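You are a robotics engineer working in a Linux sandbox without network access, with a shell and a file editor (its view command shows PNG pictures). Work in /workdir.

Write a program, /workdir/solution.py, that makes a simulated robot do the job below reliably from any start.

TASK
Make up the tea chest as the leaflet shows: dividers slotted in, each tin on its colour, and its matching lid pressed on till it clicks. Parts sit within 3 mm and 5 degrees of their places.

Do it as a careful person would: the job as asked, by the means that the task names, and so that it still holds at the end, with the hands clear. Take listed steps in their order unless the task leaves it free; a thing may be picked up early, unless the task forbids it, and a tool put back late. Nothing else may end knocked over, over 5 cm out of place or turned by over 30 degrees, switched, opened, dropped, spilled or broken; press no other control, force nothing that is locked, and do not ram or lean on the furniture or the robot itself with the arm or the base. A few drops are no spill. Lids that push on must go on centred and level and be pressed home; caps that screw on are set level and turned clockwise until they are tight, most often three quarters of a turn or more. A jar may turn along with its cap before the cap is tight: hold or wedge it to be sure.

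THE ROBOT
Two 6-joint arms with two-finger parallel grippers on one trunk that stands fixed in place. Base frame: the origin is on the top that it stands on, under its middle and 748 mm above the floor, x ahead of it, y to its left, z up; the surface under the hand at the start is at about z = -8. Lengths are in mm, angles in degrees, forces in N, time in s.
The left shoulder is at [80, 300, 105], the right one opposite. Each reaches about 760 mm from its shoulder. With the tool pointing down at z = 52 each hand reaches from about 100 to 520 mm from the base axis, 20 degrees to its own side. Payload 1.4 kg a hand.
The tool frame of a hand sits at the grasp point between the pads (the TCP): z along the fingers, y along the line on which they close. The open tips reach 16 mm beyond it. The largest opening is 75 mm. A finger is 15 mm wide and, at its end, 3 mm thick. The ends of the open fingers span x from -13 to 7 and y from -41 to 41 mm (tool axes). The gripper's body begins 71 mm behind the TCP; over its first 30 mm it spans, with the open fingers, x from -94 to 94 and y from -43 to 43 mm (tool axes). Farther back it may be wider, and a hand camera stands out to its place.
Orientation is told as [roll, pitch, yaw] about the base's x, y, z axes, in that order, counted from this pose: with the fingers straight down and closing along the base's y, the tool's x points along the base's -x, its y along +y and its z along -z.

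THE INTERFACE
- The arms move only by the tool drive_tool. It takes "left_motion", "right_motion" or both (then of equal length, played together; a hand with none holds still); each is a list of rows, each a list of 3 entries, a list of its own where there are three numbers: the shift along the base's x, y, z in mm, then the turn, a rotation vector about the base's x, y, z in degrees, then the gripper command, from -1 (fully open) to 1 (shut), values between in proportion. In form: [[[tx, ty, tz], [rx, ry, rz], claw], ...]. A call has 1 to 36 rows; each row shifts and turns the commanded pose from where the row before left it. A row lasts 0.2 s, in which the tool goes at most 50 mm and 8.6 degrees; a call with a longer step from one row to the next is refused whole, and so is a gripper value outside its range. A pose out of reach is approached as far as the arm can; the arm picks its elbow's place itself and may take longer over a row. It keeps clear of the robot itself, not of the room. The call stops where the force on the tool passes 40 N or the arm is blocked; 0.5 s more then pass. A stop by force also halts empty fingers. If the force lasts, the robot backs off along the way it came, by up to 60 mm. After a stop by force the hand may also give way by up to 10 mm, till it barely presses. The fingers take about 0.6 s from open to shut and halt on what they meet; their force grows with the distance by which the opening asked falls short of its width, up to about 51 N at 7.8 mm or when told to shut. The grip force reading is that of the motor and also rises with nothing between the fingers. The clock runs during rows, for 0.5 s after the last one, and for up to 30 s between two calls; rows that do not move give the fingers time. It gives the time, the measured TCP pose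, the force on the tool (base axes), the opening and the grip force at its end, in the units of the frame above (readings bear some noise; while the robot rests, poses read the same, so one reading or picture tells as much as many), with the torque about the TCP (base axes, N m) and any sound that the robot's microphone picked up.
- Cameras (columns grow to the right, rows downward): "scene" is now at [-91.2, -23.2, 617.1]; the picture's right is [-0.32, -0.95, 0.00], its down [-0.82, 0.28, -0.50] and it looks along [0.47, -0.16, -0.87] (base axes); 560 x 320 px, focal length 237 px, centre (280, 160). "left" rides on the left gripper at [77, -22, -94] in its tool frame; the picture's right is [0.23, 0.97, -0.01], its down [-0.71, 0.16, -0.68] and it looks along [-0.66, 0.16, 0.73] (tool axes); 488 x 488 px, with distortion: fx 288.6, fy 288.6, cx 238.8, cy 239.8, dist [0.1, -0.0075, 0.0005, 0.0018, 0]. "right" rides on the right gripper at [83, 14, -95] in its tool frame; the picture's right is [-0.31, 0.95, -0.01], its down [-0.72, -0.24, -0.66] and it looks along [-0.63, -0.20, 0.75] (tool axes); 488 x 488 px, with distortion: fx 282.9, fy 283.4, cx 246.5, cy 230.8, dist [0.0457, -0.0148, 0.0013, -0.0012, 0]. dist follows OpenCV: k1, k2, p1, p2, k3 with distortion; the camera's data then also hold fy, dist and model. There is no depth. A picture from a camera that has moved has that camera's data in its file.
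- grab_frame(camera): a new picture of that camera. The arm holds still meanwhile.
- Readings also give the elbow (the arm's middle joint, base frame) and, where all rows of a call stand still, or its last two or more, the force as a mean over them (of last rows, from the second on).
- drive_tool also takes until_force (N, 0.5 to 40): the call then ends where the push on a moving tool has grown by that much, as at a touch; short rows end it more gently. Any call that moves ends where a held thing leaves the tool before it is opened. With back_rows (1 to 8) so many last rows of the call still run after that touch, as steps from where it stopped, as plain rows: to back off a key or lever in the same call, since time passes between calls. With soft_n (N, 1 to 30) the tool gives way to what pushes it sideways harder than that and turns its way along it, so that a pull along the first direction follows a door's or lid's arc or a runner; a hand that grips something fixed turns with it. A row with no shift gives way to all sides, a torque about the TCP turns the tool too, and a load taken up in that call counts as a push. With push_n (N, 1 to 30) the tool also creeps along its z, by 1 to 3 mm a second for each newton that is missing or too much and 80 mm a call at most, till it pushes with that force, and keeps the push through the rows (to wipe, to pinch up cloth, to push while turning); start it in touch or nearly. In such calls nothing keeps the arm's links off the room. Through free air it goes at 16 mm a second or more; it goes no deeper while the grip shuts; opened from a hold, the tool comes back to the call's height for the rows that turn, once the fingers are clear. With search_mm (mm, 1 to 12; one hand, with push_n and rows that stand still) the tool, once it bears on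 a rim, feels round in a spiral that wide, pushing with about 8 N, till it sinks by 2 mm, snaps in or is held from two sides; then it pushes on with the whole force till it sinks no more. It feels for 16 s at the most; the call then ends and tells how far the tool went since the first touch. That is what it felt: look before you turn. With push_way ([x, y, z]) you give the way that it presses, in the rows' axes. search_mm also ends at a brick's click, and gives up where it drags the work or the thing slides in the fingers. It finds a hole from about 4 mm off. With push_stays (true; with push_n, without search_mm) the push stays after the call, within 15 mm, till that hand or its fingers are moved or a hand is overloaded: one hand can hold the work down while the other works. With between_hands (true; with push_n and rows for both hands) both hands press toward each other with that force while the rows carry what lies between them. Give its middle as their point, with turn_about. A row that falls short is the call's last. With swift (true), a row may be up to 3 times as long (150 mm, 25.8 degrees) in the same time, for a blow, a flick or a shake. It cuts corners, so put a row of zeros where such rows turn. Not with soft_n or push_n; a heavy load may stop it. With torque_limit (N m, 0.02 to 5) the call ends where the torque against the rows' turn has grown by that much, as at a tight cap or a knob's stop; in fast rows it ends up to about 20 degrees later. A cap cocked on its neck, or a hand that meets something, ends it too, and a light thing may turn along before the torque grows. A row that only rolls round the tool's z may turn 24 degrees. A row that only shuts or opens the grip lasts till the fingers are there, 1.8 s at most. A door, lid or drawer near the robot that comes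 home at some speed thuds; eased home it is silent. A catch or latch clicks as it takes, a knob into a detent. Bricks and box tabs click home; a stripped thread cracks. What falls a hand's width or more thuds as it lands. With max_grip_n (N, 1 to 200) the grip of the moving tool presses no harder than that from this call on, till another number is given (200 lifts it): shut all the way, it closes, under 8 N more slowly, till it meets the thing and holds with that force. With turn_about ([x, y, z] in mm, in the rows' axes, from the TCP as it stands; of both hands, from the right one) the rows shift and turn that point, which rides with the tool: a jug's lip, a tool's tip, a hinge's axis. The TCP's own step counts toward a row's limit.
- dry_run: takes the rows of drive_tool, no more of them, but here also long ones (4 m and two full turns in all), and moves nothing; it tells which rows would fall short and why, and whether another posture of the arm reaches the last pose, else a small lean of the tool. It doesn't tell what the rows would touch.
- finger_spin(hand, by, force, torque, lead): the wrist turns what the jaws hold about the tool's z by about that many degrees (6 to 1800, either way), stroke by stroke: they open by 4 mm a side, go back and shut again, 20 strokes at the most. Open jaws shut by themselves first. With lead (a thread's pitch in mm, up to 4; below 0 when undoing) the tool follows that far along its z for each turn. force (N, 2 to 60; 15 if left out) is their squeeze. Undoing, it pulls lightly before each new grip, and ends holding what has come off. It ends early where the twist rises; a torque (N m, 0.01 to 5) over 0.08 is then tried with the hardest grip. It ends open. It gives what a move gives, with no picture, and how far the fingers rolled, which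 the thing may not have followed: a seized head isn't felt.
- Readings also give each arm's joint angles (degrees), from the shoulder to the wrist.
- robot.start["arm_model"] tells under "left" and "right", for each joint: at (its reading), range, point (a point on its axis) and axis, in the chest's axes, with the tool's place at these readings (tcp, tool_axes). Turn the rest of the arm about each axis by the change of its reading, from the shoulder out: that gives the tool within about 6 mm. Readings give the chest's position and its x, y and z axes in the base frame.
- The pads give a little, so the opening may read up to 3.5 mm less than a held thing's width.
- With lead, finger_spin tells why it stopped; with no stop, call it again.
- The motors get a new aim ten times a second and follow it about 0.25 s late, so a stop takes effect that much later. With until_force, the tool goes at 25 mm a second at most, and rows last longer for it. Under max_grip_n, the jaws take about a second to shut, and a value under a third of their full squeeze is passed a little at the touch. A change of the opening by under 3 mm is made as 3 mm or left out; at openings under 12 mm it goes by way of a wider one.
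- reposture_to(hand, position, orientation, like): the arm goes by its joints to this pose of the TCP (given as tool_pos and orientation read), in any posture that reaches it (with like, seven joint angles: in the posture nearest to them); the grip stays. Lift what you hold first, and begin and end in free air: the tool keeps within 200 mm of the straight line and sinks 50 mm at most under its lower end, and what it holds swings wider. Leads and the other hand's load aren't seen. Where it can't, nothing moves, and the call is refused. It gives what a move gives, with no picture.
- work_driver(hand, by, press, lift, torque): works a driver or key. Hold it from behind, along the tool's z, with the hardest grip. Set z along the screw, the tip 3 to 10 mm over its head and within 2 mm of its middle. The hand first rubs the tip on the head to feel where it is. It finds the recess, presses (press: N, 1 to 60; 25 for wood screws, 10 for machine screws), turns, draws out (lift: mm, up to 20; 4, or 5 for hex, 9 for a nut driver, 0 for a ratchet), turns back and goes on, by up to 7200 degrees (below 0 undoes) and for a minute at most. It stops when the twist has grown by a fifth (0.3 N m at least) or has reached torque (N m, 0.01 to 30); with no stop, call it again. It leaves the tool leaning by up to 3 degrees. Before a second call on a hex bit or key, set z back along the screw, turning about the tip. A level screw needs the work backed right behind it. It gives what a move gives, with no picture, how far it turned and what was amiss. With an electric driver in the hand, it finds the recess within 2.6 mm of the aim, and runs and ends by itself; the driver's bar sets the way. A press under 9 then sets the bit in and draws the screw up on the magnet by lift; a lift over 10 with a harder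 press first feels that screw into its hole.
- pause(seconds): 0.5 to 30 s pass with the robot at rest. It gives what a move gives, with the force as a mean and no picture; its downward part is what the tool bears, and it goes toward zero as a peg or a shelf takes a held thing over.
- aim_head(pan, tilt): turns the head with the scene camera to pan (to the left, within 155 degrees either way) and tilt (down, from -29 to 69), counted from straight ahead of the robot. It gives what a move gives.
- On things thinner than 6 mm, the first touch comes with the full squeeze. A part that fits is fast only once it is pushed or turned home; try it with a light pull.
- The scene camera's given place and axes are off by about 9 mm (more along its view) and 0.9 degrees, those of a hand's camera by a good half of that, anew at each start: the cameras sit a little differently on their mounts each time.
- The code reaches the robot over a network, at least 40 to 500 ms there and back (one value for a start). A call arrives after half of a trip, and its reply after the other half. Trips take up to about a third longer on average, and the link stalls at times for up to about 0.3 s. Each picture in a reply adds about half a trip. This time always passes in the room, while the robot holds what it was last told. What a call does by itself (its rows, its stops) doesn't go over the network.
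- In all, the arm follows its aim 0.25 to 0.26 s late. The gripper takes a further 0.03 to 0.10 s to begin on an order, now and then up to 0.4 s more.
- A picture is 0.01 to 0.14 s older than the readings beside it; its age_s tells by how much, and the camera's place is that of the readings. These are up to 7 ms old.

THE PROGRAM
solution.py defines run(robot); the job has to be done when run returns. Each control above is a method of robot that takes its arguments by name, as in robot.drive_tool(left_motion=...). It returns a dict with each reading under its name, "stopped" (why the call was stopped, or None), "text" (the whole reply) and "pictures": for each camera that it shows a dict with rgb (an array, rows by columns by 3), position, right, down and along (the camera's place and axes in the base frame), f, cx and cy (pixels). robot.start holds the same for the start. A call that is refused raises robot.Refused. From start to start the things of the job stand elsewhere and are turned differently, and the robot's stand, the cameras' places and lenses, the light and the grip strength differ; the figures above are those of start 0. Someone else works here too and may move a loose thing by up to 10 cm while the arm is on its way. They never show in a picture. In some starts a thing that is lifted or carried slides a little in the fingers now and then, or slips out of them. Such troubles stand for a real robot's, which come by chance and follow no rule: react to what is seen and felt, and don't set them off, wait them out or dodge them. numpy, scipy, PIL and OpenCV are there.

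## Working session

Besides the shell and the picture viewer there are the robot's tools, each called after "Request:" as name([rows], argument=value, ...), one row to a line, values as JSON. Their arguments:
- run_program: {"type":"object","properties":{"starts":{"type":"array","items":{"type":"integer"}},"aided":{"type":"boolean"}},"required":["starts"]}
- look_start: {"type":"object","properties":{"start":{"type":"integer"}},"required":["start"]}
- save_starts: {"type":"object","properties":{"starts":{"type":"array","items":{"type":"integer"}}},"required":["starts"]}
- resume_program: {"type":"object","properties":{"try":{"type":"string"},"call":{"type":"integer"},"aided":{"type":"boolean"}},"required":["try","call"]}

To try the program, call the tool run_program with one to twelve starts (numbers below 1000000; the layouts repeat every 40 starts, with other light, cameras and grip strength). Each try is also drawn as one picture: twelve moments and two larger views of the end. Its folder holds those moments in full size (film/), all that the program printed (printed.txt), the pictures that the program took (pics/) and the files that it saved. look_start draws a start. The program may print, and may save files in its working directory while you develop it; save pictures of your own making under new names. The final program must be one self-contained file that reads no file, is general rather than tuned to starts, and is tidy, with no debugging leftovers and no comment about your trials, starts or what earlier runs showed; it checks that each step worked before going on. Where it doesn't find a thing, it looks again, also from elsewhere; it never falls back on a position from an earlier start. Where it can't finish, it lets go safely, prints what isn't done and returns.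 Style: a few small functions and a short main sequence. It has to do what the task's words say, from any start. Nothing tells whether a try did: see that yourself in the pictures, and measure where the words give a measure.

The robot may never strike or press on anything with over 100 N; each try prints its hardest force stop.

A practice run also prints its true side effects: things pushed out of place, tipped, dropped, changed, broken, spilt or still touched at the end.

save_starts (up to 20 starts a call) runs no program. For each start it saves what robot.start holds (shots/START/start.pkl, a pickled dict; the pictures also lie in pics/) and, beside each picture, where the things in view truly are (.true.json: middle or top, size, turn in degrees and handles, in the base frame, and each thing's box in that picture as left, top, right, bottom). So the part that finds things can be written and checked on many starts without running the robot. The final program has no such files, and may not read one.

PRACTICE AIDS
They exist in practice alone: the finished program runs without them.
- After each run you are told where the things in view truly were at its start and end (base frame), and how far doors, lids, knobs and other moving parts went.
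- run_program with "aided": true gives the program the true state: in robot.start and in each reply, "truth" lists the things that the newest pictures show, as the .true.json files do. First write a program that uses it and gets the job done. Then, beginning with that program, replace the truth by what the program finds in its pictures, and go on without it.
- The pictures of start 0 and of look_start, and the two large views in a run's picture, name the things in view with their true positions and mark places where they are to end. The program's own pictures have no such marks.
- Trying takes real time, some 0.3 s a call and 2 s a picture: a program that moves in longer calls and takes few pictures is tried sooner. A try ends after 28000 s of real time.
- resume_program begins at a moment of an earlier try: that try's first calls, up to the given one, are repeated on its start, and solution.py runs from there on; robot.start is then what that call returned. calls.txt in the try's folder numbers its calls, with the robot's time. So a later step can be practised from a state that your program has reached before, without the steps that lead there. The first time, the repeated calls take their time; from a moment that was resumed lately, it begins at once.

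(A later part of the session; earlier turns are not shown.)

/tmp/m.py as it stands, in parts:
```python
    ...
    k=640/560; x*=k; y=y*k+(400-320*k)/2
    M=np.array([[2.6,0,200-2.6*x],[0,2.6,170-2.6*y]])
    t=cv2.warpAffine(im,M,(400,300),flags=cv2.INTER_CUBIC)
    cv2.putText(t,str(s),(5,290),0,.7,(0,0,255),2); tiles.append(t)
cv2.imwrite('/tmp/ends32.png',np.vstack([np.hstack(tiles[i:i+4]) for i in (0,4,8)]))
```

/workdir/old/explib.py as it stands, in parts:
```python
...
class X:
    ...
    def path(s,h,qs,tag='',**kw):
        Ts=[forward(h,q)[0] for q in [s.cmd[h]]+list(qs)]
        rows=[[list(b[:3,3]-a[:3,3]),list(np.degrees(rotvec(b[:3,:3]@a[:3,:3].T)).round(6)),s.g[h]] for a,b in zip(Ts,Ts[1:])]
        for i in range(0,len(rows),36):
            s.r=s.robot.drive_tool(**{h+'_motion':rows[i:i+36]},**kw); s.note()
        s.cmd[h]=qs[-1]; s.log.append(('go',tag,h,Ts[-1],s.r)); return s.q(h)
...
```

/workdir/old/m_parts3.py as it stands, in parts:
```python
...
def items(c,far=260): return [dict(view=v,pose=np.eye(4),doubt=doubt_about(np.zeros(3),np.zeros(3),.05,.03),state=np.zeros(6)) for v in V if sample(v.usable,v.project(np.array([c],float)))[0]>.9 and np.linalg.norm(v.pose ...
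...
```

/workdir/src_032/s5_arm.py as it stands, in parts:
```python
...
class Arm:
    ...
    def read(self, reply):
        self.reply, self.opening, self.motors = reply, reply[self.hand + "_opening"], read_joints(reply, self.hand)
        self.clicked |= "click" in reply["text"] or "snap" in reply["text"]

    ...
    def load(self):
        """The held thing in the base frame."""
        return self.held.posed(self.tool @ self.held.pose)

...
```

Request:
run_program(starts=[605,649,690,732,773,815,856,901,943,988])

```text
start 605: the program ran to its end; ended at 2341 s after 1248 calls; force stops 0; side effects: none; picture: runs/034_start605/film.png
truly, at the start (base frame, mm): long divider middle [286.0, -52.0, 24.0], turned 86.0 degrees; short divider middle [224.0, 91.0, 24.0], turned 78.0 degrees; short divider middle [242.0, -37.0, 24.0], turned -125.0 degrees; short divider middle [201.0, -196.0, 24.0], turned -79.0 degrees; black tea tin middle [223.0, 182.0, 34.0], turned 59.0 degrees; yellow tea tin middle [323.0, 169.0, 34.0], turned 70.0 degrees; blue tea tin middle [426.0, 101.0, 34.0], turned 54.0 degrees; red tea tin middle [456.0, 238.0, 34.0], turned 176.0 degrees; orange tea tin middle [429.0, 314.0, 34.0], turned 3.0 degrees; green tea tin middle [167.0, 339.0, 14.0], turned -89.0 degrees; white tea tin middle [445.0, 169.0, 34.0], turned 98.0 degrees; purple tea tin middle [351.0, 323.0, 34.0], turned -171.0 degrees; black tin lid middle [442.0, -426.0, 10.0], turned -27.0 degrees; yellow tin lid middle [200.0, -29.0, 10.0], turned -16.0 degrees; blue tin lid middle [493.0, -342.0, 10.0], turned -136.0 degrees; red tin lid middle [352.0, -411.0, 10.0], turned 179.0 degrees
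truly, at the end (base frame, mm): long divider middle [406.0, -62.0, 30.0], turned 86.0 degrees; short divider middle [411.0, -1.0, 30.0], turned -4.0 degrees; short divider middle [406.0, -62.0, 30.0], turned 175.0 degrees; short divider middle [402.0, -121.0, 30.0], turned 175.0 degrees; black tea tin middle [442.0, 27.0, 40.0], turned 36.0 degrees; yellow tea tin middle [439.0, -34.0, 40.0], turned 59.0 degrees; blue tea tin middle [433.0, -93.0, 40.0], turned 44.0 degrees; red tea tin middle [429.0, -154.0, 40.0], turned 85.0 degrees; orange tea tin middle [384.0, 31.0, 40.0], turned -45.0 degrees; green tea tin middle [379.0, -29.0, 40.0], turned -62.0 degrees; white tea tin middle [374.0, -89.0, 40.0], turned 66.0 degrees; purple tea tin middle [369.0, -150.0, 40.0], turned 39.0 degrees; black tin lid middle [442.0, 27.0, 67.0], turned 35.0 degrees; yellow tin lid middle [439.0, -34.0, 67.0], turned -39.0 degrees; blue tin lid middle [433.0, -93.0, 67.0], turned -71.0 degrees; red tin lid middle [429.0, -154.0, 67.0], turned -126.0 degrees
The chest is made up.

start 649: the program ran to its end; ended at 1927 s after 1069 calls; force stops 0; side effects: none; picture: runs/034_start649/film.png
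truly, at the start (base frame, mm): long divider middle [331.0, -161.0, 29.0], turned 104.0 degrees; short divider middle [248.0, -32.0, 29.0], turned 75.0 degrees; short divider middle [282.0, -173.0, 29.0], turned 104.0 degrees; short divider middle [316.0, -313.0, 29.0], turned -46.0 degrees; black tea tin middle [277.0, 194.0, 39.0], turned 95.0 degrees; yellow tea tin middle [335.0, 291.0, 19.0], turned 6.0 degrees; blue tea tin middle [303.0, 17.0, 39.0], turned 110.0 degrees; red tea tin middle [127.0, 119.0, 19.0], turned 106.0 degrees; orange tea tin middle [440.0, 33.0, 39.0], turned 107.0 degrees; green tea tin middle [235.0, 250.0, 19.0], turned 14.0 degrees; white tea tin middle [472.0, 137.0, 39.0], turned 113.0 degrees; purple tea tin middle [313.0, 91.0, 39.0], turned 71.0 degrees; black tin lid middle [394.0, -357.0, 15.0], turned -89.0 degrees; yellow tin lid middle [564.0, -337.0, 15.0], turned -135.0 degrees; blue tin lid middle [372.0, -635.0, 4.0], turned 163.0 degrees; red tin lid middle [488.0, -397.0, 15.0], turned -65.0 degrees
truly, at the end (base frame, mm): long divider middle [448.0, -132.0, 34.0], turned -76.0 degrees; short divider middle [433.0, -74.0, 35.0], turned 13.0 degrees; short divider middle [448.0, -133.0, 35.0], turned 13.0 degrees; short divider middle [462.0, -191.0, 35.0], turned 13.0 degrees; black tea tin middle [455.0, -38.0, 44.0], turned 106.0 degrees; yellow tea tin middle [470.0, -97.0, 44.0], turned -104.0 degrees; blue tea tin middle [485.0, -155.0, 44.0], turned 120.0 degrees; red tea tin middle [497.0, -213.0, 44.0], turned -17.0 degrees; orange tea tin middle [397.0, -51.0, 44.0], turned 116.0 degrees; green tea tin middle [412.0, -111.0, 44.0], turned 164.0 degrees; white tea tin middle [426.0, -169.0, 44.0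], turned 35.0 degrees; purple tea tin middle [440.0, -226.0, 44.0], turned 75.0 degrees; black tin lid middle [455.0, -38.0, 72.0], turned -50.0 degrees; yellow tin lid middle [470.0, -97.0, 72.0], turned -102.0 degrees; blue tin lid middle [485.0, -155.0, 72.0], turned -129.0 degrees; red tin lid middle [497.0, -213.0, 72.0], turned -40.0 degrees
The chest is made up.

start 690: the program ran to its end; ended at 1877 s after 1073 calls; force stops 0; side effects: none; picture: runs/034_start690/film.png
truly, at the start (base frame, mm): long divider middle [264.0, 94.0, 24.0], turned 90.0 degrees; short divider middle [234.0, 232.0, 24.0], turned 91.0 degrees; short divider middle [231.0, 96.0, 24.0], turned 94.0 degrees; short divider middle [202.0, -52.0, 24.0], turned 93.0 degrees; black tea tin middle [387.0, 297.0, 34.0], turned 50.0 degrees; yellow tea tin middle [505.0, 504.0, 23.0], turned -48.0 degrees; blue tea tin middle [457.0, 250.0, 34.0], turned -139.0 degrees; red tea tin middle [267.0, 337.0, 34.0], turned -145.0 degrees; orange tea tin middle [447.0, 425.0, 34.0], turned -39.0 degrees; white tea tin middle [300.0, 289.0, 34.0], turned 74.0 degrees; black tin lid middle [294.0, -139.0, 12.0], turned -72.0 degrees; yellow tin lid middle [303.0, -249.0, 12.0], turned 175.0 degrees; blue tin lid middle [254.0, -272.0, 12.0], turned 81.0 degrees; red tin lid middle [362.0, -170.0, 12.0], turned -79.0 degrees; orange tin lid middle [238.0, -356.0, 1.0], turned -133.0 degrees; green tin lid middle [199.0, -165.0, 12.0], turned 10.0 degrees
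truly, at the end (base frame, mm): long divider middle [377.0, 94.0, 30.0], turned 90.0 degrees; short divider middle [378.0, 151.0, 30.0], turned -180.0 degrees; short divider middle [377.0, 94.0, 30.0], turned -180.0 degrees; short divider middle [378.0, 38.0, 30.0], turned -180.0 degrees; black tea tin middle [406.0, 180.0, 39.0], turned 9.0 degrees; yellow tea tin middle [406.0, 123.0, 39.0], turned -118.0 degrees; blue tea tin middle [407.0, 67.0, 39.0], turned 180.0 degrees; orange tea tin middle [349.0, 179.0, 39.0], turned -102.0 degrees; green tea tin middle [350.0, 123.0, 39.0], turned 20.0 degrees; white tea tin middle [349.0, 67.0, 39.0], turned 28.0 degrees; purple tea tin middle [350.0, 9.0, 39.0], turned -86.0 degrees; black tin lid middle [406.0, 180.0, 66.0], turned -46.0 degrees; yellow tin lid middle [406.0, 123.0, 66.0], turned -139.0 degrees; blue tin lid middle [407.0, 67.0, 66.0], turned 50.0 degrees; red tin lid middle [406.0, 10.0, 66.0], turned -60.0 degrees; orange tin lid middle [349.0, 179.0, 66.0], turned -68.0 degrees
The chest is made up.

start 732: the program ran to its end; ended at 2152 s after 1143 calls; force stops 0; side effects: none; picture: runs/034_start732/film.png
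truly, at the start (base frame, mm): long divider middle [302.0, 106.0, 26.0], turned -107.0 degrees; short divider middle [251.0, 240.0, 26.0], turned 88.0 degrees; short divider middle [246.0, 96.0, 26.0], turned 88.0 degrees; short divider middle [240.0, -48.0, 26.0], turned 88.0 degrees; black tea tin middle [311.0, 272.0, 36.0], turned 162.0 degrees; yellow tea tin middle [456.0, 522.0, 17.0], turned 177.0 degrees; red tea tin middle [555.0, 494.0, 25.0], turned 32.0 degrees; orange tea tin middle [375.0, 281.0, 36.0], turned 62.0 degrees; green tea tin middle [481.0, 265.0, 36.0], turned -148.0 degrees; white tea tin middle [537.0, 404.0, 36.0], turned 54.0 degrees; black tin lid middle [417.0, -378.0, 2.0], turned -61.0 degrees; yellow tin lid middle [309.0, -150.0, 13.0], turned -58.0 degrees; blue tin lid middle [481.0, -165.0, 13.0], turned 65.0 degrees; red tin lid middle [202.0, -203.0, 13.0], turned 89.0 degrees; orange tin lid middle [209.0, -324.0, 2.0], turned 7.0 degrees; green tin lid middle [426.0, -106.0, 13.0], turned -63.0 degrees
truly, at the end (base frame, mm): long divider middle [415.0, 89.0, 32.0], turned -92.0 degrees; short divider middle [418.0, 149.0, 32.0], turned 178.0 degrees; short divider middle [416.0, 89.0, 32.0], turned 178.0 degrees; short divider middle [413.0, 30.0, 32.0], turned 178.0 degrees; black tea tin middle [449.0, 177.0, 42.0], turned 130.0 degrees; yellow tea tin middle [446.0, 118.0, 42.0], turned -87.0 degrees; blue tea tin middle [443.0, 59.0, 42.0], turned -85.0 degrees; red tea tin middle [442.0, -2.0, 42.0], turned -25.0 degrees; orange tea tin middle [389.0, 180.0, 42.0], turned 19.0 degrees; green tea tin middle [387.0, 121.0, 42.0], turned 167.0 degrees; white tea tin middle [385.0, 60.0, 42.0], turned -23.0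 degrees; purple tea tin middle [382.0, 1.0, 42.0], turned -92.0 degrees; black tin lid middle [449.0, 177.0, 70.0], turned 101.0 degrees; yellow tin lid middle [446.0, 118.0, 70.0], turned -25.0 degrees; blue tin lid middle [443.0, 59.0, 70.0], turned 91.0 degrees; red tin lid middle [442.0, -2.0, 70.0], turned 132.0 degrees
The chest is made up.

start 773: the program ran to its end; ended at 1677 s after 956 calls; force stops 0; side effects: none; picture: runs/034_start773/film.png
truly, at the start (base frame, mm): long divider middle [289.0, -22.0, 29.0], turned 91.0 degrees; short divider middle [238.0, 116.0, 29.0], turned 91.0 degrees; short divider middle [241.0, -23.0, 29.0], turned 91.0 degrees; short divider middle [257.0, -163.0, 29.0], turned 93.0 degrees; black tea tin middle [393.0, 161.0, 39.0], turned -7.0 degrees; yellow tea tin middle [401.0, 278.0, 39.0], turned 15.0 degrees; blue tea tin middle [455.0, 150.0, 39.0], turned -79.0 degrees; red tea tin middle [253.0, 382.0, 28.0], turned -39.0 degrees; orange tea tin middle [460.0, 220.0, 39.0], turned 70.0 degrees; green tea tin middle [168.0, 226.0, 28.0], turned 155.0 degrees; white tea tin middle [196.0, 59.0, 39.0], turned -11.0 degrees; purple tea tin middle [396.0, 380.0, 28.0], turned -173.0 degrees; black tin lid middle [207.0, -473.0, 6.0], turned -171.0 degrees; yellow tin lid middle [442.0, -195.0, 16.0], turned 6.0 degrees; blue tin lid middle [463.0, -476.0, 6.0], turned 10.0 degrees; red tin lid middle [526.0, -265.0, 13.0], turned -91.0 degrees
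truly, at the end (base frame, mm): long divider middle [404.0, -19.0, 35.0], turned 91.0 degrees; short divider middle [403.0, 39.0, 35.0], turned -179.0 degrees; short divider middle [404.0, -20.0, 35.0], turned 1.0 degrees; short divider middle [405.0, -77.0, 35.0], turned 1.0 degrees; black tea tin middle [432.0, 68.0, 45.0], turned -21.0 degrees; yellow tea tin middle [432.0, 10.0, 45.0], turned -25.0 degrees; blue tea tin middle [435.0, -48.0, 45.0], turned -95.0 degrees; red tea tin middle [434.0, -106.0, 45.0], turned 168.0 degrees; orange tea tin middle [375.0, 67.0, 45.0], turned 36.0 degrees; green tea tin middle [375.0, 10.0, 45.0], turned 107.0 degrees; white tea tin middle [376.0, -48.0, 45.0], turned -31.0 degrees; purple tea tin middle [378.0, -107.0, 45.0], turned 62.0 degrees; black tin lid middle [432.0, 68.0, 71.0], turned -71.0 degrees; yellow tin lid middle [432.0, 10.0, 71.0], turned 26.0 degrees; blue tin lid middle [435.0, -48.0, 71.0], turned 70.0 degrees; red tin lid middle [434.0, -106.0, 71.0], turned -94.0 degrees
The chest is made up.

start 815: the program ran to its end; ended at 2405 s after 1324 calls; force stops 0; side effects: none; picture: runs/034_start815/film.png
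truly, at the start (base frame, mm): long divider middle [304.0, -26.0, 22.0], turned 85.0 degrees; short divider middle [269.0, 114.0, 22.0], turned 85.0 degrees; short divider middle [257.0, -22.0, 22.0], turned 85.0 degrees; short divider middle [245.0, -159.0, 22.0], turned 85.0 degrees; black tea tin middle [180.0, 88.0, 13.0], turned 86.0 degrees; yellow tea tin middle [174.0, 190.0, 13.0], turned -88.0 degrees; blue tea tin middle [345.0, 209.0, 32.0], turned -74.0 degrees; red tea tin middle [268.0, 312.0, 32.0], turned 20.0 degrees; orange tea tin middle [427.0, 160.0, 32.0], turned 25.0 degrees; green tea tin middle [461.0, 232.0, 32.0], turned -6.0 degrees; white tea tin middle [453.0, 311.0, 32.0], turned 78.0 degrees; purple tea tin middle [364.0, 383.0, 13.0], turned 177.0 degrees; yellow tin lid middle [196.0, -236.0, 9.0], turned -125.0 degrees; red tin lid middle [188.0, -347.0, 9.0], turned -94.0 degrees; orange tin lid middle [472.0, -274.0, 9.0], turned -165.0 degrees; green tin lid middle [201.0, -64.0, 7.0], turned 155.0 degrees
truly, at the end (base frame, mm): long divider middle [417.0, -36.0, 28.0], turned 85.0 degrees; short divider middle [422.0, 21.0, 28.0], turned 175.0 degrees; short divider middle [417.0, -36.0, 28.0], turned -5.0 degrees; short divider middle [413.0, -92.0, 28.0], turned -5.0 degrees; black tea tin middle [452.0, 45.0, 37.0], turned 98.0 degrees; yellow tea tin middle [449.0, -10.0, 37.0], turned -19.0 degrees; blue tea tin middle [443.0, -66.0, 37.0], turned -97.0 degrees; red tea tin middle [439.0, -124.0, 37.0], turned -106.0 degrees; orange tea tin middle [397.0, 51.0, 37.0], turned 0.0 degrees; green tea tin middle [391.0, -4.0, 37.0], turned -49.0 degrees; white tea tin middle [387.0, -62.0, 37.0], turned 23.0 degrees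; purple tea tin middle [382.0, -118.0, 37.0], turned -74.0 degrees; black tin lid middle [452.0, 45.0, 63.0], turned 180.0 degrees; yellow tin lid middle [449.0, -10.0, 63.0], turned -167.0 degrees; blue tin lid middle [443.0, -66.0, 63.0], turned -25.0 degrees; red tin lid middle [439.0, -124.0, 63.0], turned -10.0 degrees
The chest is made up.

start 856: the program ran to its end; ended at 1760 s after 1062 calls; force stops 0; side effects: none; picture: runs/034_start856/film.png
truly, at the start (base frame, mm): long divider middle [283.0, 58.0, 25.0], turned -116.0 degrees; short divider middle [262.0, 202.0, 25.0], turned 79.0 degrees; short divider middle [236.0, 67.0, 25.0], turned 79.0 degrees; short divider middle [210.0, -69.0, 25.0], turned 79.0 degrees; black tea tin middle [404.0, 257.0, 35.0], turned 6.0 degrees; blue tea tin middle [365.0, 379.0, 35.0], turned -164.0 degrees; red tea tin middle [462.0, 337.0, 35.0], turned -46.0 degrees; orange tea tin middle [312.0, 412.0, 35.0], turned 26.0 degrees; green tea tin middle [319.0, 228.0, 35.0], turned 49.0 degrees; white tea tin middle [511.0, 264.0, 35.0], turned 95.0 degrees; purple tea tin middle [284.0, 301.0, 35.0], turned 88.0 degrees; black tin lid middle [363.0, -116.0, 13.0], turned 68.0 degrees; yellow tin lid middle [317.0, -259.0, 13.0], turned 98.0 degrees; blue tin lid middle [285.0, -409.0, 2.0], turned 73.0 degrees; red tin lid middle [236.0, -256.0, 13.0], turned -56.0 degrees; orange tin lid middle [360.0, -206.0, 13.0], turned -147.0 degrees
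truly, at the end (base frame, mm): long divider middle [395.0, 36.0, 31.0], turned -101.0 degrees; short divider middle [406.0, 92.0, 31.0], turned 169.0 degrees; short divider middle [395.0, 36.0, 31.0], turned 169.0 degrees; short divider middle [384.0, -20.0, 31.0], turned 169.0 degrees; black tea tin middle [440.0, 114.0, 41.0], turned -21.0 degrees; yellow tea tin middle [429.0, 58.0, 41.0], turned 59.0 degrees; blue tea tin middle [418.0, 2.0, 41.0], turned 136.0 degrees; red tea tin middle [407.0, -52.0, 41.0], turned -101.0 degrees; orange tea tin middle [384.0, 126.0, 41.0], turned -49.0 degrees; green tea tin middle [373.0, 70.0, 41.0], turned 9.0 degrees; white tea tin middle [362.0, 13.0, 41.0], turned 39.0 degrees; purple tea tin middle [350.0, -42.0, 41.0], turned 28.0 degrees; black tin lid middle [440.0, 114.0, 67.0], turned 112.0 degrees; yellow tin lid middle [429.0, 58.0, 67.0], turned 127.0 degrees; blue tin lid middle [418.0, 2.0, 67.0], turned 132.0 degrees; red tin lid middle [407.0, -52.0, 67.0], turned -17.0 degrees
The chest is made up.

start 901: the program ran to its end; ended at 4062 s after 2803 calls; force stops 0; side effects: none; picture: runs/034_start901/film.png
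truly, at the start (base frame, mm): long divider middle [349.0, -203.0, 21.0], turned 121.0 degrees; short divider middle [235.0, -106.0, 21.0], turned 121.0 degrees; short divider middle [307.0, -228.0, 21.0], turned 121.0 degrees; short divider middle [380.0, -350.0, 21.0], turned 121.0 degrees; black tea tin middle [326.0, 79.0, 31.0], turned 21.0 degrees; yellow tea tin middle [290.0, -41.0, 31.0], turned 36.0 degrees; blue tea tin middle [343.0, -20.0, 31.0], turned 81.0 degrees; red tea tin middle [95.0, -60.0, 12.0], turned 127.0 degrees; orange tea tin middle [351.0, 209.0, 31.0], turned 153.0 degrees; green tea tin middle [179.0, 173.0, 20.0], turned -11.0 degrees; white tea tin middle [172.0, -2.0, 31.0], turned 53.0 degrees; purple tea tin middle [269.0, 224.0, 20.0], turned 156.0 degrees; black tin lid middle [714.0, -493.0, -3.0], turned -28.0 degrees; yellow tin lid middle [501.0, -412.0, 8.0], turned -39.0 degrees; blue tin lid middle [487.0, -597.0, -3.0], turned -147.0 degrees; red tin lid middle [569.0, -312.0, 8.0], turned 2.0 degrees
truly, at the end (base frame, mm): long divider middle [446.0, -141.0, 27.0], turned -56.0 degrees; short divider middle [413.0, -93.0, 27.0], turned 34.0 degrees; short divider middle [446.0, -141.0, 27.0], turned -146.0 degrees; short divider middle [478.0, -190.0, 27.0], turned -146.0 degrees; black tea tin middle [422.0, -50.0, 37.0], turned -35.0 degrees; yellow tea tin middle [454.0, -99.0, 37.0], turned -149.0 degrees; blue tea tin middle [486.0, -150.0, 37.0], turned 26.0 degrees; red tea tin middle [520.0, -198.0, 37.0], turned -54.0 degrees; orange tea tin middle [371.0, -85.0, 37.0], turned 162.0 degrees; green tea tin middle [414.0, -135.0, 37.0], turned -112.0 degrees; white tea tin middle [438.0, -182.0,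 37.0], turned 17.0 degrees; purple tea tin middle [469.0, -231.0, 37.0], turned 81.0 degrees; black tin lid middle [422.0, -50.0, 64.0], turned 52.0 degrees; yellow tin lid middle [454.0, -99.0, 64.0], turned -119.0 degrees; blue tin lid middle [486.0, -150.0, 64.0], turned -80.0 degrees; red tin lid middle [520.0, -198.0, 64.0], turned 12.0 degrees
Not done: yellow lid, green lid

start 943: the program ran to its end; ended at 2459 s after 1168 calls; force stops 0; side effects: none; picture: runs/034_start943/film.png
truly, at the start (base frame, mm): long divider middle [295.0, 54.0, 29.0], turned 87.0 degrees; short divider middle [254.0, 195.0, 29.0], turned 87.0 degrees; short divider middle [247.0, 56.0, 29.0], turned -118.0 degrees; short divider middle [218.0, -64.0, 29.0], turned 69.0 degrees; black tea tin middle [305.0, 257.0, 38.0], turned -146.0 degrees; yellow tea tin middle [562.0, 353.0, 20.0], turned 90.0 degrees; blue tea tin middle [423.0, 210.0, 38.0], turned -15.0 degrees; red tea tin middle [371.0, 453.0, 28.0], turned -123.0 degrees; orange tea tin middle [270.0, 327.0, 38.0], turned -65.0 degrees; green tea tin middle [163.0, 178.0, 20.0], turned 88.0 degrees; white tea tin middle [354.0, 316.0, 38.0], turned 14.0 degrees; purple tea tin middle [474.0, 447.0, 28.0], turned -146.0 degrees; black tin lid middle [336.0, -117.0, 16.0], turned 75.0 degrees; yellow tin lid middle [233.0, -300.0, 16.0], turned 51.0 degrees; blue tin lid middle [385.0, -332.0, 13.0], turned 167.0 degrees; red tin lid middle [381.0, -210.0, 16.0], turned -17.0 degrees
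truly, at the end (base frame, mm): long divider middle [411.0, 49.0, 34.0], turned 87.0 degrees; short divider middle [414.0, 106.0, 34.0], turned 177.0 degrees; short divider middle [412.0, 48.0, 34.0], turned -3.0 degrees; short divider middle [409.0, -9.0, 34.0], turned -3.0 degrees; black tea tin middle [445.0, 133.0, 44.0], turned -50.0 degrees; yellow tea tin middle [440.0, 75.0, 44.0], turned 83.0 degrees; blue tea tin middle [439.0, 18.0, 44.0], turned -53.0 degrees; orange tea tin middle [386.0, 137.0, 44.0], turned -106.0 degrees; green tea tin middle [384.0, 79.0, 44.0], turned 168.0 degrees; white tea tin middle [381.0, 22.0, 44.0], turned -87.0 degrees; purple tea tin middle [377.0, -37.0, 44.0], turned 148.0 degrees; black tin lid middle [445.0, 133.0, 71.0], turned 131.0 degrees; yellow tin lid middle [440.0, 75.0, 71.0], turned 52.0 degrees; blue tin lid middle [439.0, 18.0, 71.0], turned -75.0 degrees; red tin lid middle [436.0, -39.0, 71.0], turned 5.0 degrees; orange tin lid middle [386.0, 137.0, 71.0], turned -48.0 degrees
The chest is made up.

start 988: the program ran to its end; ended at 2265 s after 1127 calls; force stops 0; side effects: none; picture: runs/034_start988/film.png
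truly, at the start (base frame, mm): long divider middle [301.0, 49.0, 29.0], turned 80.0 degrees; short divider middle [277.0, 192.0, 29.0], turned 80.0 degrees; short divider middle [255.0, 57.0, 29.0], turned 80.0 degrees; short divider middle [232.0, -79.0, 29.0], turned 80.0 degrees; black tea tin middle [372.0, 217.0, 38.0], turned -18.0 degrees; yellow tea tin middle [463.0, 178.0, 38.0], turned -33.0 degrees; blue tea tin middle [489.0, 279.0, 38.0], turned -56.0 degrees; red tea tin middle [570.0, 345.0, 38.0], turned -5.0 degrees; orange tea tin middle [239.0, 162.0, 38.0], turned -51.0 degrees; green tea tin middle [257.0, 330.0, 38.0], turned 151.0 degrees; white tea tin middle [422.0, 361.0, 38.0], turned 134.0 degrees; purple tea tin middle [412.0, 440.0, 28.0], turned -81.0 degrees; black tin lid middle [247.0, -352.0, 5.0], turned 144.0 degrees; yellow tin lid middle [303.0, -280.0, 16.0], turned 4.0 degrees; blue tin lid middle [201.0, -181.0, 16.0], turned 138.0 degrees; red tin lid middle [474.0, -292.0, 13.0], turned 14.0 degrees
truly, at the end (base frame, mm): long divider middle [415.0, 31.0, 34.0], turned 81.0 degrees; short divider middle [424.0, 86.0, 34.0], turned 171.0 degrees; short divider middle [415.0, 30.0, 34.0], turned 171.0 degrees; short divider middle [405.0, -26.0, 34.0], turned 171.0 degrees; black tea tin middle [456.0, 110.0, 44.0], turned -12.0 degrees; yellow tea tin middle [447.0, 53.0, 44.0], turned -66.0 degrees; blue tea tin middle [438.0, -3.0, 44.0], turned -103.0 degrees; orange tea tin middle [401.0, 119.0, 44.0], turned -70.0 degrees; green tea tin middle [391.0, 63.0, 44.0], turned 89.0 degrees; white tea tin middle [382.0, 7.0, 44.0], turned 73.0 degrees; purple tea tin middle [373.0, -49.0, 44.0], turned -148.0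 degrees; black tin lid middle [456.0, 110.0, 70.0], turned -49.0 degrees; yellow tin lid middle [447.0, 53.0, 70.0], turned -57.0 degrees; blue tin lid middle [438.0, -3.0, 70.0], turned 175.0 degrees; red tin lid middle [428.0, -59.0, 70.0], turned 57.0 degrees; orange tin lid middle [401.0, 119.0, 70.0], turned -43.0 degrees
The chest is made up.
```

```bash
cd /workdir/runs; export OMP_NUM_THREADS=1; python - <<'E'
import re
s=open('/tmp/m.py').read()
E='''E={
605:dict(L=(406,-62,86),S=[(411,-1),(406,-62),(402,-121)],T=[(442,27),(439,-34),(433,-93),(429,-154),(384,31),(379,-29),(374,-89),(369,-150)]),
649:dict(L=(448,-132,104),S=[(433,-74),(448,-133),(462,-191)],T=[(455,-38),(470,-97),(485,-155),(497,-213),(397,-51),(412,-111),(426,-169),(440,-226)]),
690:dict(L=(377,94,90),S=[(378,151),(377,94),(378,38)],T=[(406,180),(406,123),(407,67),(406,10),(349,179),(350,123),(349,67),(350,9)]),
732:dict(L=(415,89,88),S=[(418,149),(416,89),(413,30)],T=[(449,177),(446,118),(443,59),(442,-2),(389,180),(387,121),(385,60),(382,1)]),
773:dict(L=(404,-19,91),S=[(403,39),(404,-20),(405,-77)],T=[(432,68),(432,10),(435,-48),(434,-106),(375,67),(375,10),(376,-48),(378,-107)]),
815:dict(L=(417,-36,85),S=[(422,21),(417,-36),(413,-92)],T=[(452,45),(449,-10),(443,-66),(439,-124),(397,51),(391,-4),(387,-62),(382,-118)]),
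856:dict(L=(395,36,79),S=[(406,92),(395,36),(384,-20)],T=[(440,114),(429,58),(418,2),(407,-52),(384,126),(373,70),(362,13),(350,-42)]),
901:dict(L=(446,-141,124),S=[(413,-93),(446,-141),(478,-190)],T=[(422,-50),(454,-99),(486,-150),(520,-198),(371,-85),(414,-135),(438,-182),(469,-231)]),
943:dict(L=(411,49,87),S=[(414,106),(412,48),(409,-9)],T=[(445,133),(440,75),(439,18),(436,-39),(386,137),(384,79),(381,22),(377,-37)]),
988:dict(L=(415,31,81),S=[(424,86),(415,30),(405,-26)],T=[(456,110),(447,53),(438,-3),(428,-59),(401,119),(391,63),(382,7),(373,-49)]),
}
'''
s=re.sub(r'E=\{\n.*?\n\}\n',E,s,flags=re.S).replace('032_','034_').replace('ends32','ends34').replace('tiles[i:i+4]) for i in (0,4,8)','tiles[i:i+5]) for i in (0,5)').replace('(400,300)','(340,260)').replace('200-2.6','170-2.6').replace('170-2.6*y','140-2.6*y').replace('(5,290)','(5,250)')
open('/tmp/m2.py','w').write(s)
exec(E); C={k:v['L'] for k,v in E.items()}
s=open('/tmp/legs.py').read(); s=re.sub(r'C=\{.*\}\n','C='+repr(C)+'\n',s,count=1).replace('032_','034_'); open('/tmp/legs2.py','w').write(s)
E
python /tmp/m2.py; python /tmp/legs2.py
```

```text
605 60.2 [1.2 0.6 1.2 0.6 1.  0.6 0.2 0.9] max 1.2
649 60.3 [0.6 1.  0.9 1.8 1.  0.9 0.2 1.5] max 1.8
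690 56.5 [1.  0.6 1.6 0.6 0.2 0.9 1.  0.9] max 1.6
732 59.6 [0.2 0.6 1.2 0.9 0.6 0.8 0.9 0.2] max 1.2
773 58.0 [0.6 0.6 1.5 0.6 1.5 0.9 0.9 1.5] max 1.5
815 56.7 [1.8 1.3 0.4 1.3 1.3 1.3 0.4 0.4] max 1.8
856 57.1 [0.7 0.7 0.7 1.6 0.7 0.7 0.7 0.7] max 1.6
901 58.4 [2.4 1.8 0.8 1.3 1.8 8.9 0.4 1.5] max 8.9
943 57.6 [1.1 1.8 0.5 0.5 1.1 0.5 1.1 2.1] max 2.1
988 56.8 [1.1 0.7 0.5 0.7 0.  0.5 0.  0.5] max 1.1
605 281 2 [1] 2 [1] 3 [2] 51 [1] 24 [5] 3 [4] 3 [4] 3 [4] 6 [5] 3 [6] 3 [4] 3 [2] 2 [1] 6 [7] 3 [5] 9 [4] 3 [1] 6 [5] 3 [7] 3 [7] 3 [8] 3 [7] 3 [6] 3 [7] 3 [9] 1 [11]
649 218 12 [1] 5 [1] 8 [4] 3 [4] 3 [4] 3 [4] 6 [5] 3 [4] 6 [6] 3 [6] 3 [5] 6 [4] 6 [5] 3 [5] 3 [7] 4 [6] 4 [4] 4 [7] 3 [8] 3 [5] 3 [9] 4 [7] 1 [3] 1 [3] 1
690 224 12 [1] 14 [4] 3 [5] 3 [4] 3 [5] 3 [6] 3 [5] 3 [5] 3 [6] 6 [5] 3 [4] 3 [5] 3 [5] 3 [7] 3 [8] 7 [7] 3 [8] 3 [8] 3 [5] 3 [7] 6 [9] 1 [11]
732 236 30 [4] 3 [4] 3 [4] 3 [6] 5 [5] 3 [7] 9 [4] 3 [4] 3 [5] 3 [4] 3 [5] 3 [5] 3 [7] 3 [9] 1 [5] 3 [7] 6 [7] 1 [4] 4 [7] 3 [5] 6 [7] 6 [14]
773 206 13 [1] 10 [4] 3 [4] 3 [4] 3 [4] 6 [5] 3 [6] 3 [5] 3 [5] 6 [5] 3 [5] 3 [5] 3 [5] 3 [5] 3 [8] 3 [8] 3 [5] 3 [6] 3 [6] 3 [8] 3 [16]
815 265 6 [2] 2 [1] 25 [1] 10 [6] 3 [4] 3 [4] 3 [5] 6 [4] 3 [6] 14 [5] 10 [7] 6 [6] 3 [6] 3 [5] 3 [5] 3 [7] 3 [9] 3 [6] 4 [1] 1 [5] 3 [6] 3 [7] 3 [13] 4 [4] 1 [7] 2 [3]
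856 219 8 [1] 18 [4] 3 [5] 3 [5] 3 [4] 3 [6] 3 [6] 3 [5] 7 [5] 3 [7] 3 [7] 3 [5] 3 [6] 3 [5] 3 [5] 3 [7] 3 [7] 3 [9] 3 [7] 3 [7] 6 [16]
901 522 7 [1] 19 [5] 3 [4] 3 [4] 3 [4] 5 [3] 3 [6] 5 [4] 5 [3] 7 [5] 3 [5] 3 [7] 3 [6] 3 [5] 3 [6] 3 [6] 28 [6] 3 [6] 3 [8] 1 [1] 4 [4] 3 [28] 3 [30] 9 [7] 1 [30] 10 [7] 3 [32] 7 [31] 3 [32] 3 [34] 1 [3] 1 [3] 1 [4] 1 [4] 1 [14]
943 242 5 [1] 2 [2] 1 [1] 17 [4] 3 [5] 3 [5] 3 [4] 3 [6] 3 [5] 8 [7] 10 [1] 6 [7] 3 [6] 6 [4] 9 [6] 3 [5] 3 [8] 6 [5] 3 [9] 3 [6] 3 [5] 3 [6] 3 [6] 6 [13]
988 225 5 [3] 18 [4] 3 [6] 3 [4] 3 [5] 3 [9] 3 [7] 3 [7] 6 [6] 3 [5] 3 [5] 3 [5] 3 [5] 3 [7] 3 [7] 3 [6] 12 [5] 3 [6] 3 [6] 3 [7] 6 [15]
```

View /tmp/ends34.png

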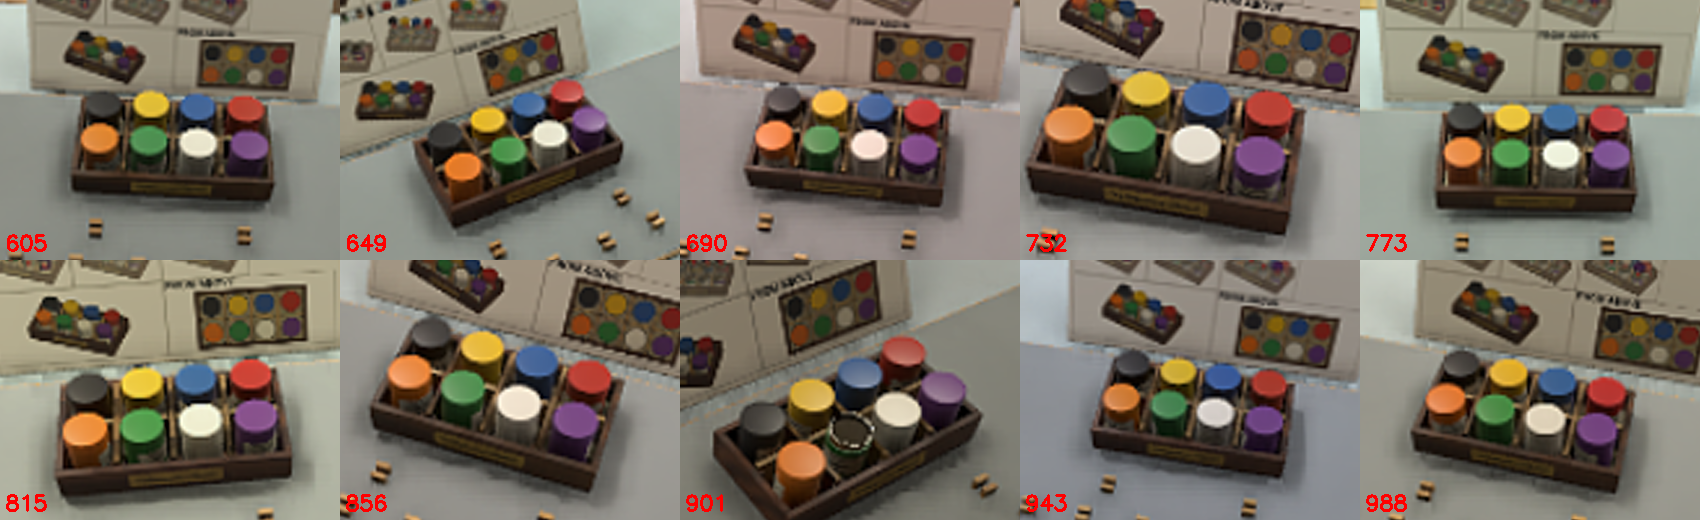

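```bash
cd /workdir/runs; export OMP_NUM_THREADS=1; python - <<'E'
import pickle, cv2, numpy as np, os
legs=pickle.load(open('/tmp/legs.pkl','rb'))[901]
num=lambda f:int(os.path.basename(f).split('_')[0])
print(' '.join(('[%d-%d]' if o else '%d-%d')%(num(l[0][0]),num(l[-1][0])) for o,l in legs[24:]))
i=[k for k,(o,l) in enumerate(legs) if not o and len(l)==28][0]
L=[f for o,l in legs[i+1:i+10] for f,_ in l][:60]
T=[]
for f in L:
    t=cv2.resize(cv2.imread(f[:-4]+'png')[20:380,64:424],(190,190),interpolation=cv2.INTER_AREA); cv2.putText(t,os.path.basename(f)[:-5],(2,14),0,.5,(0,255,255),1); T.append(t)
while len(T)%10: T.append(T[0]*0)
cv2.imwrite('/tmp/p901.png',np.vstack([np.hstack(T[i:i+10]) for i in range(0,len(T),10)]))
E
```

```text
570-578 [582-616] 623-631 [635-652] 655-663 [667-697] 700-713 [717-749] 752-885 [888-914] 917-926 [930-965] 968-976 [981-1019] 1030-1030 [1064-1064] 1071-1083 [1086-1103] 1114-1138 [1142-1331] 1355-1377 [1381-1524] 1534-1583 [1587-1645] 1648-1648 [1650-1776] 1789-1838 [1843-1887] 1894-1916 [1919-2075] 2092-2150 [2153-2313] 2324-2346 [2349-2488] 2498-2520 [2523-2689] 2692-2692 [2694-2706] 2709-2709 [2711-2721] 2724-2724 [2726-2748] 2751-2751 [2753-2776] 2782-2782 [2785-2880]
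```

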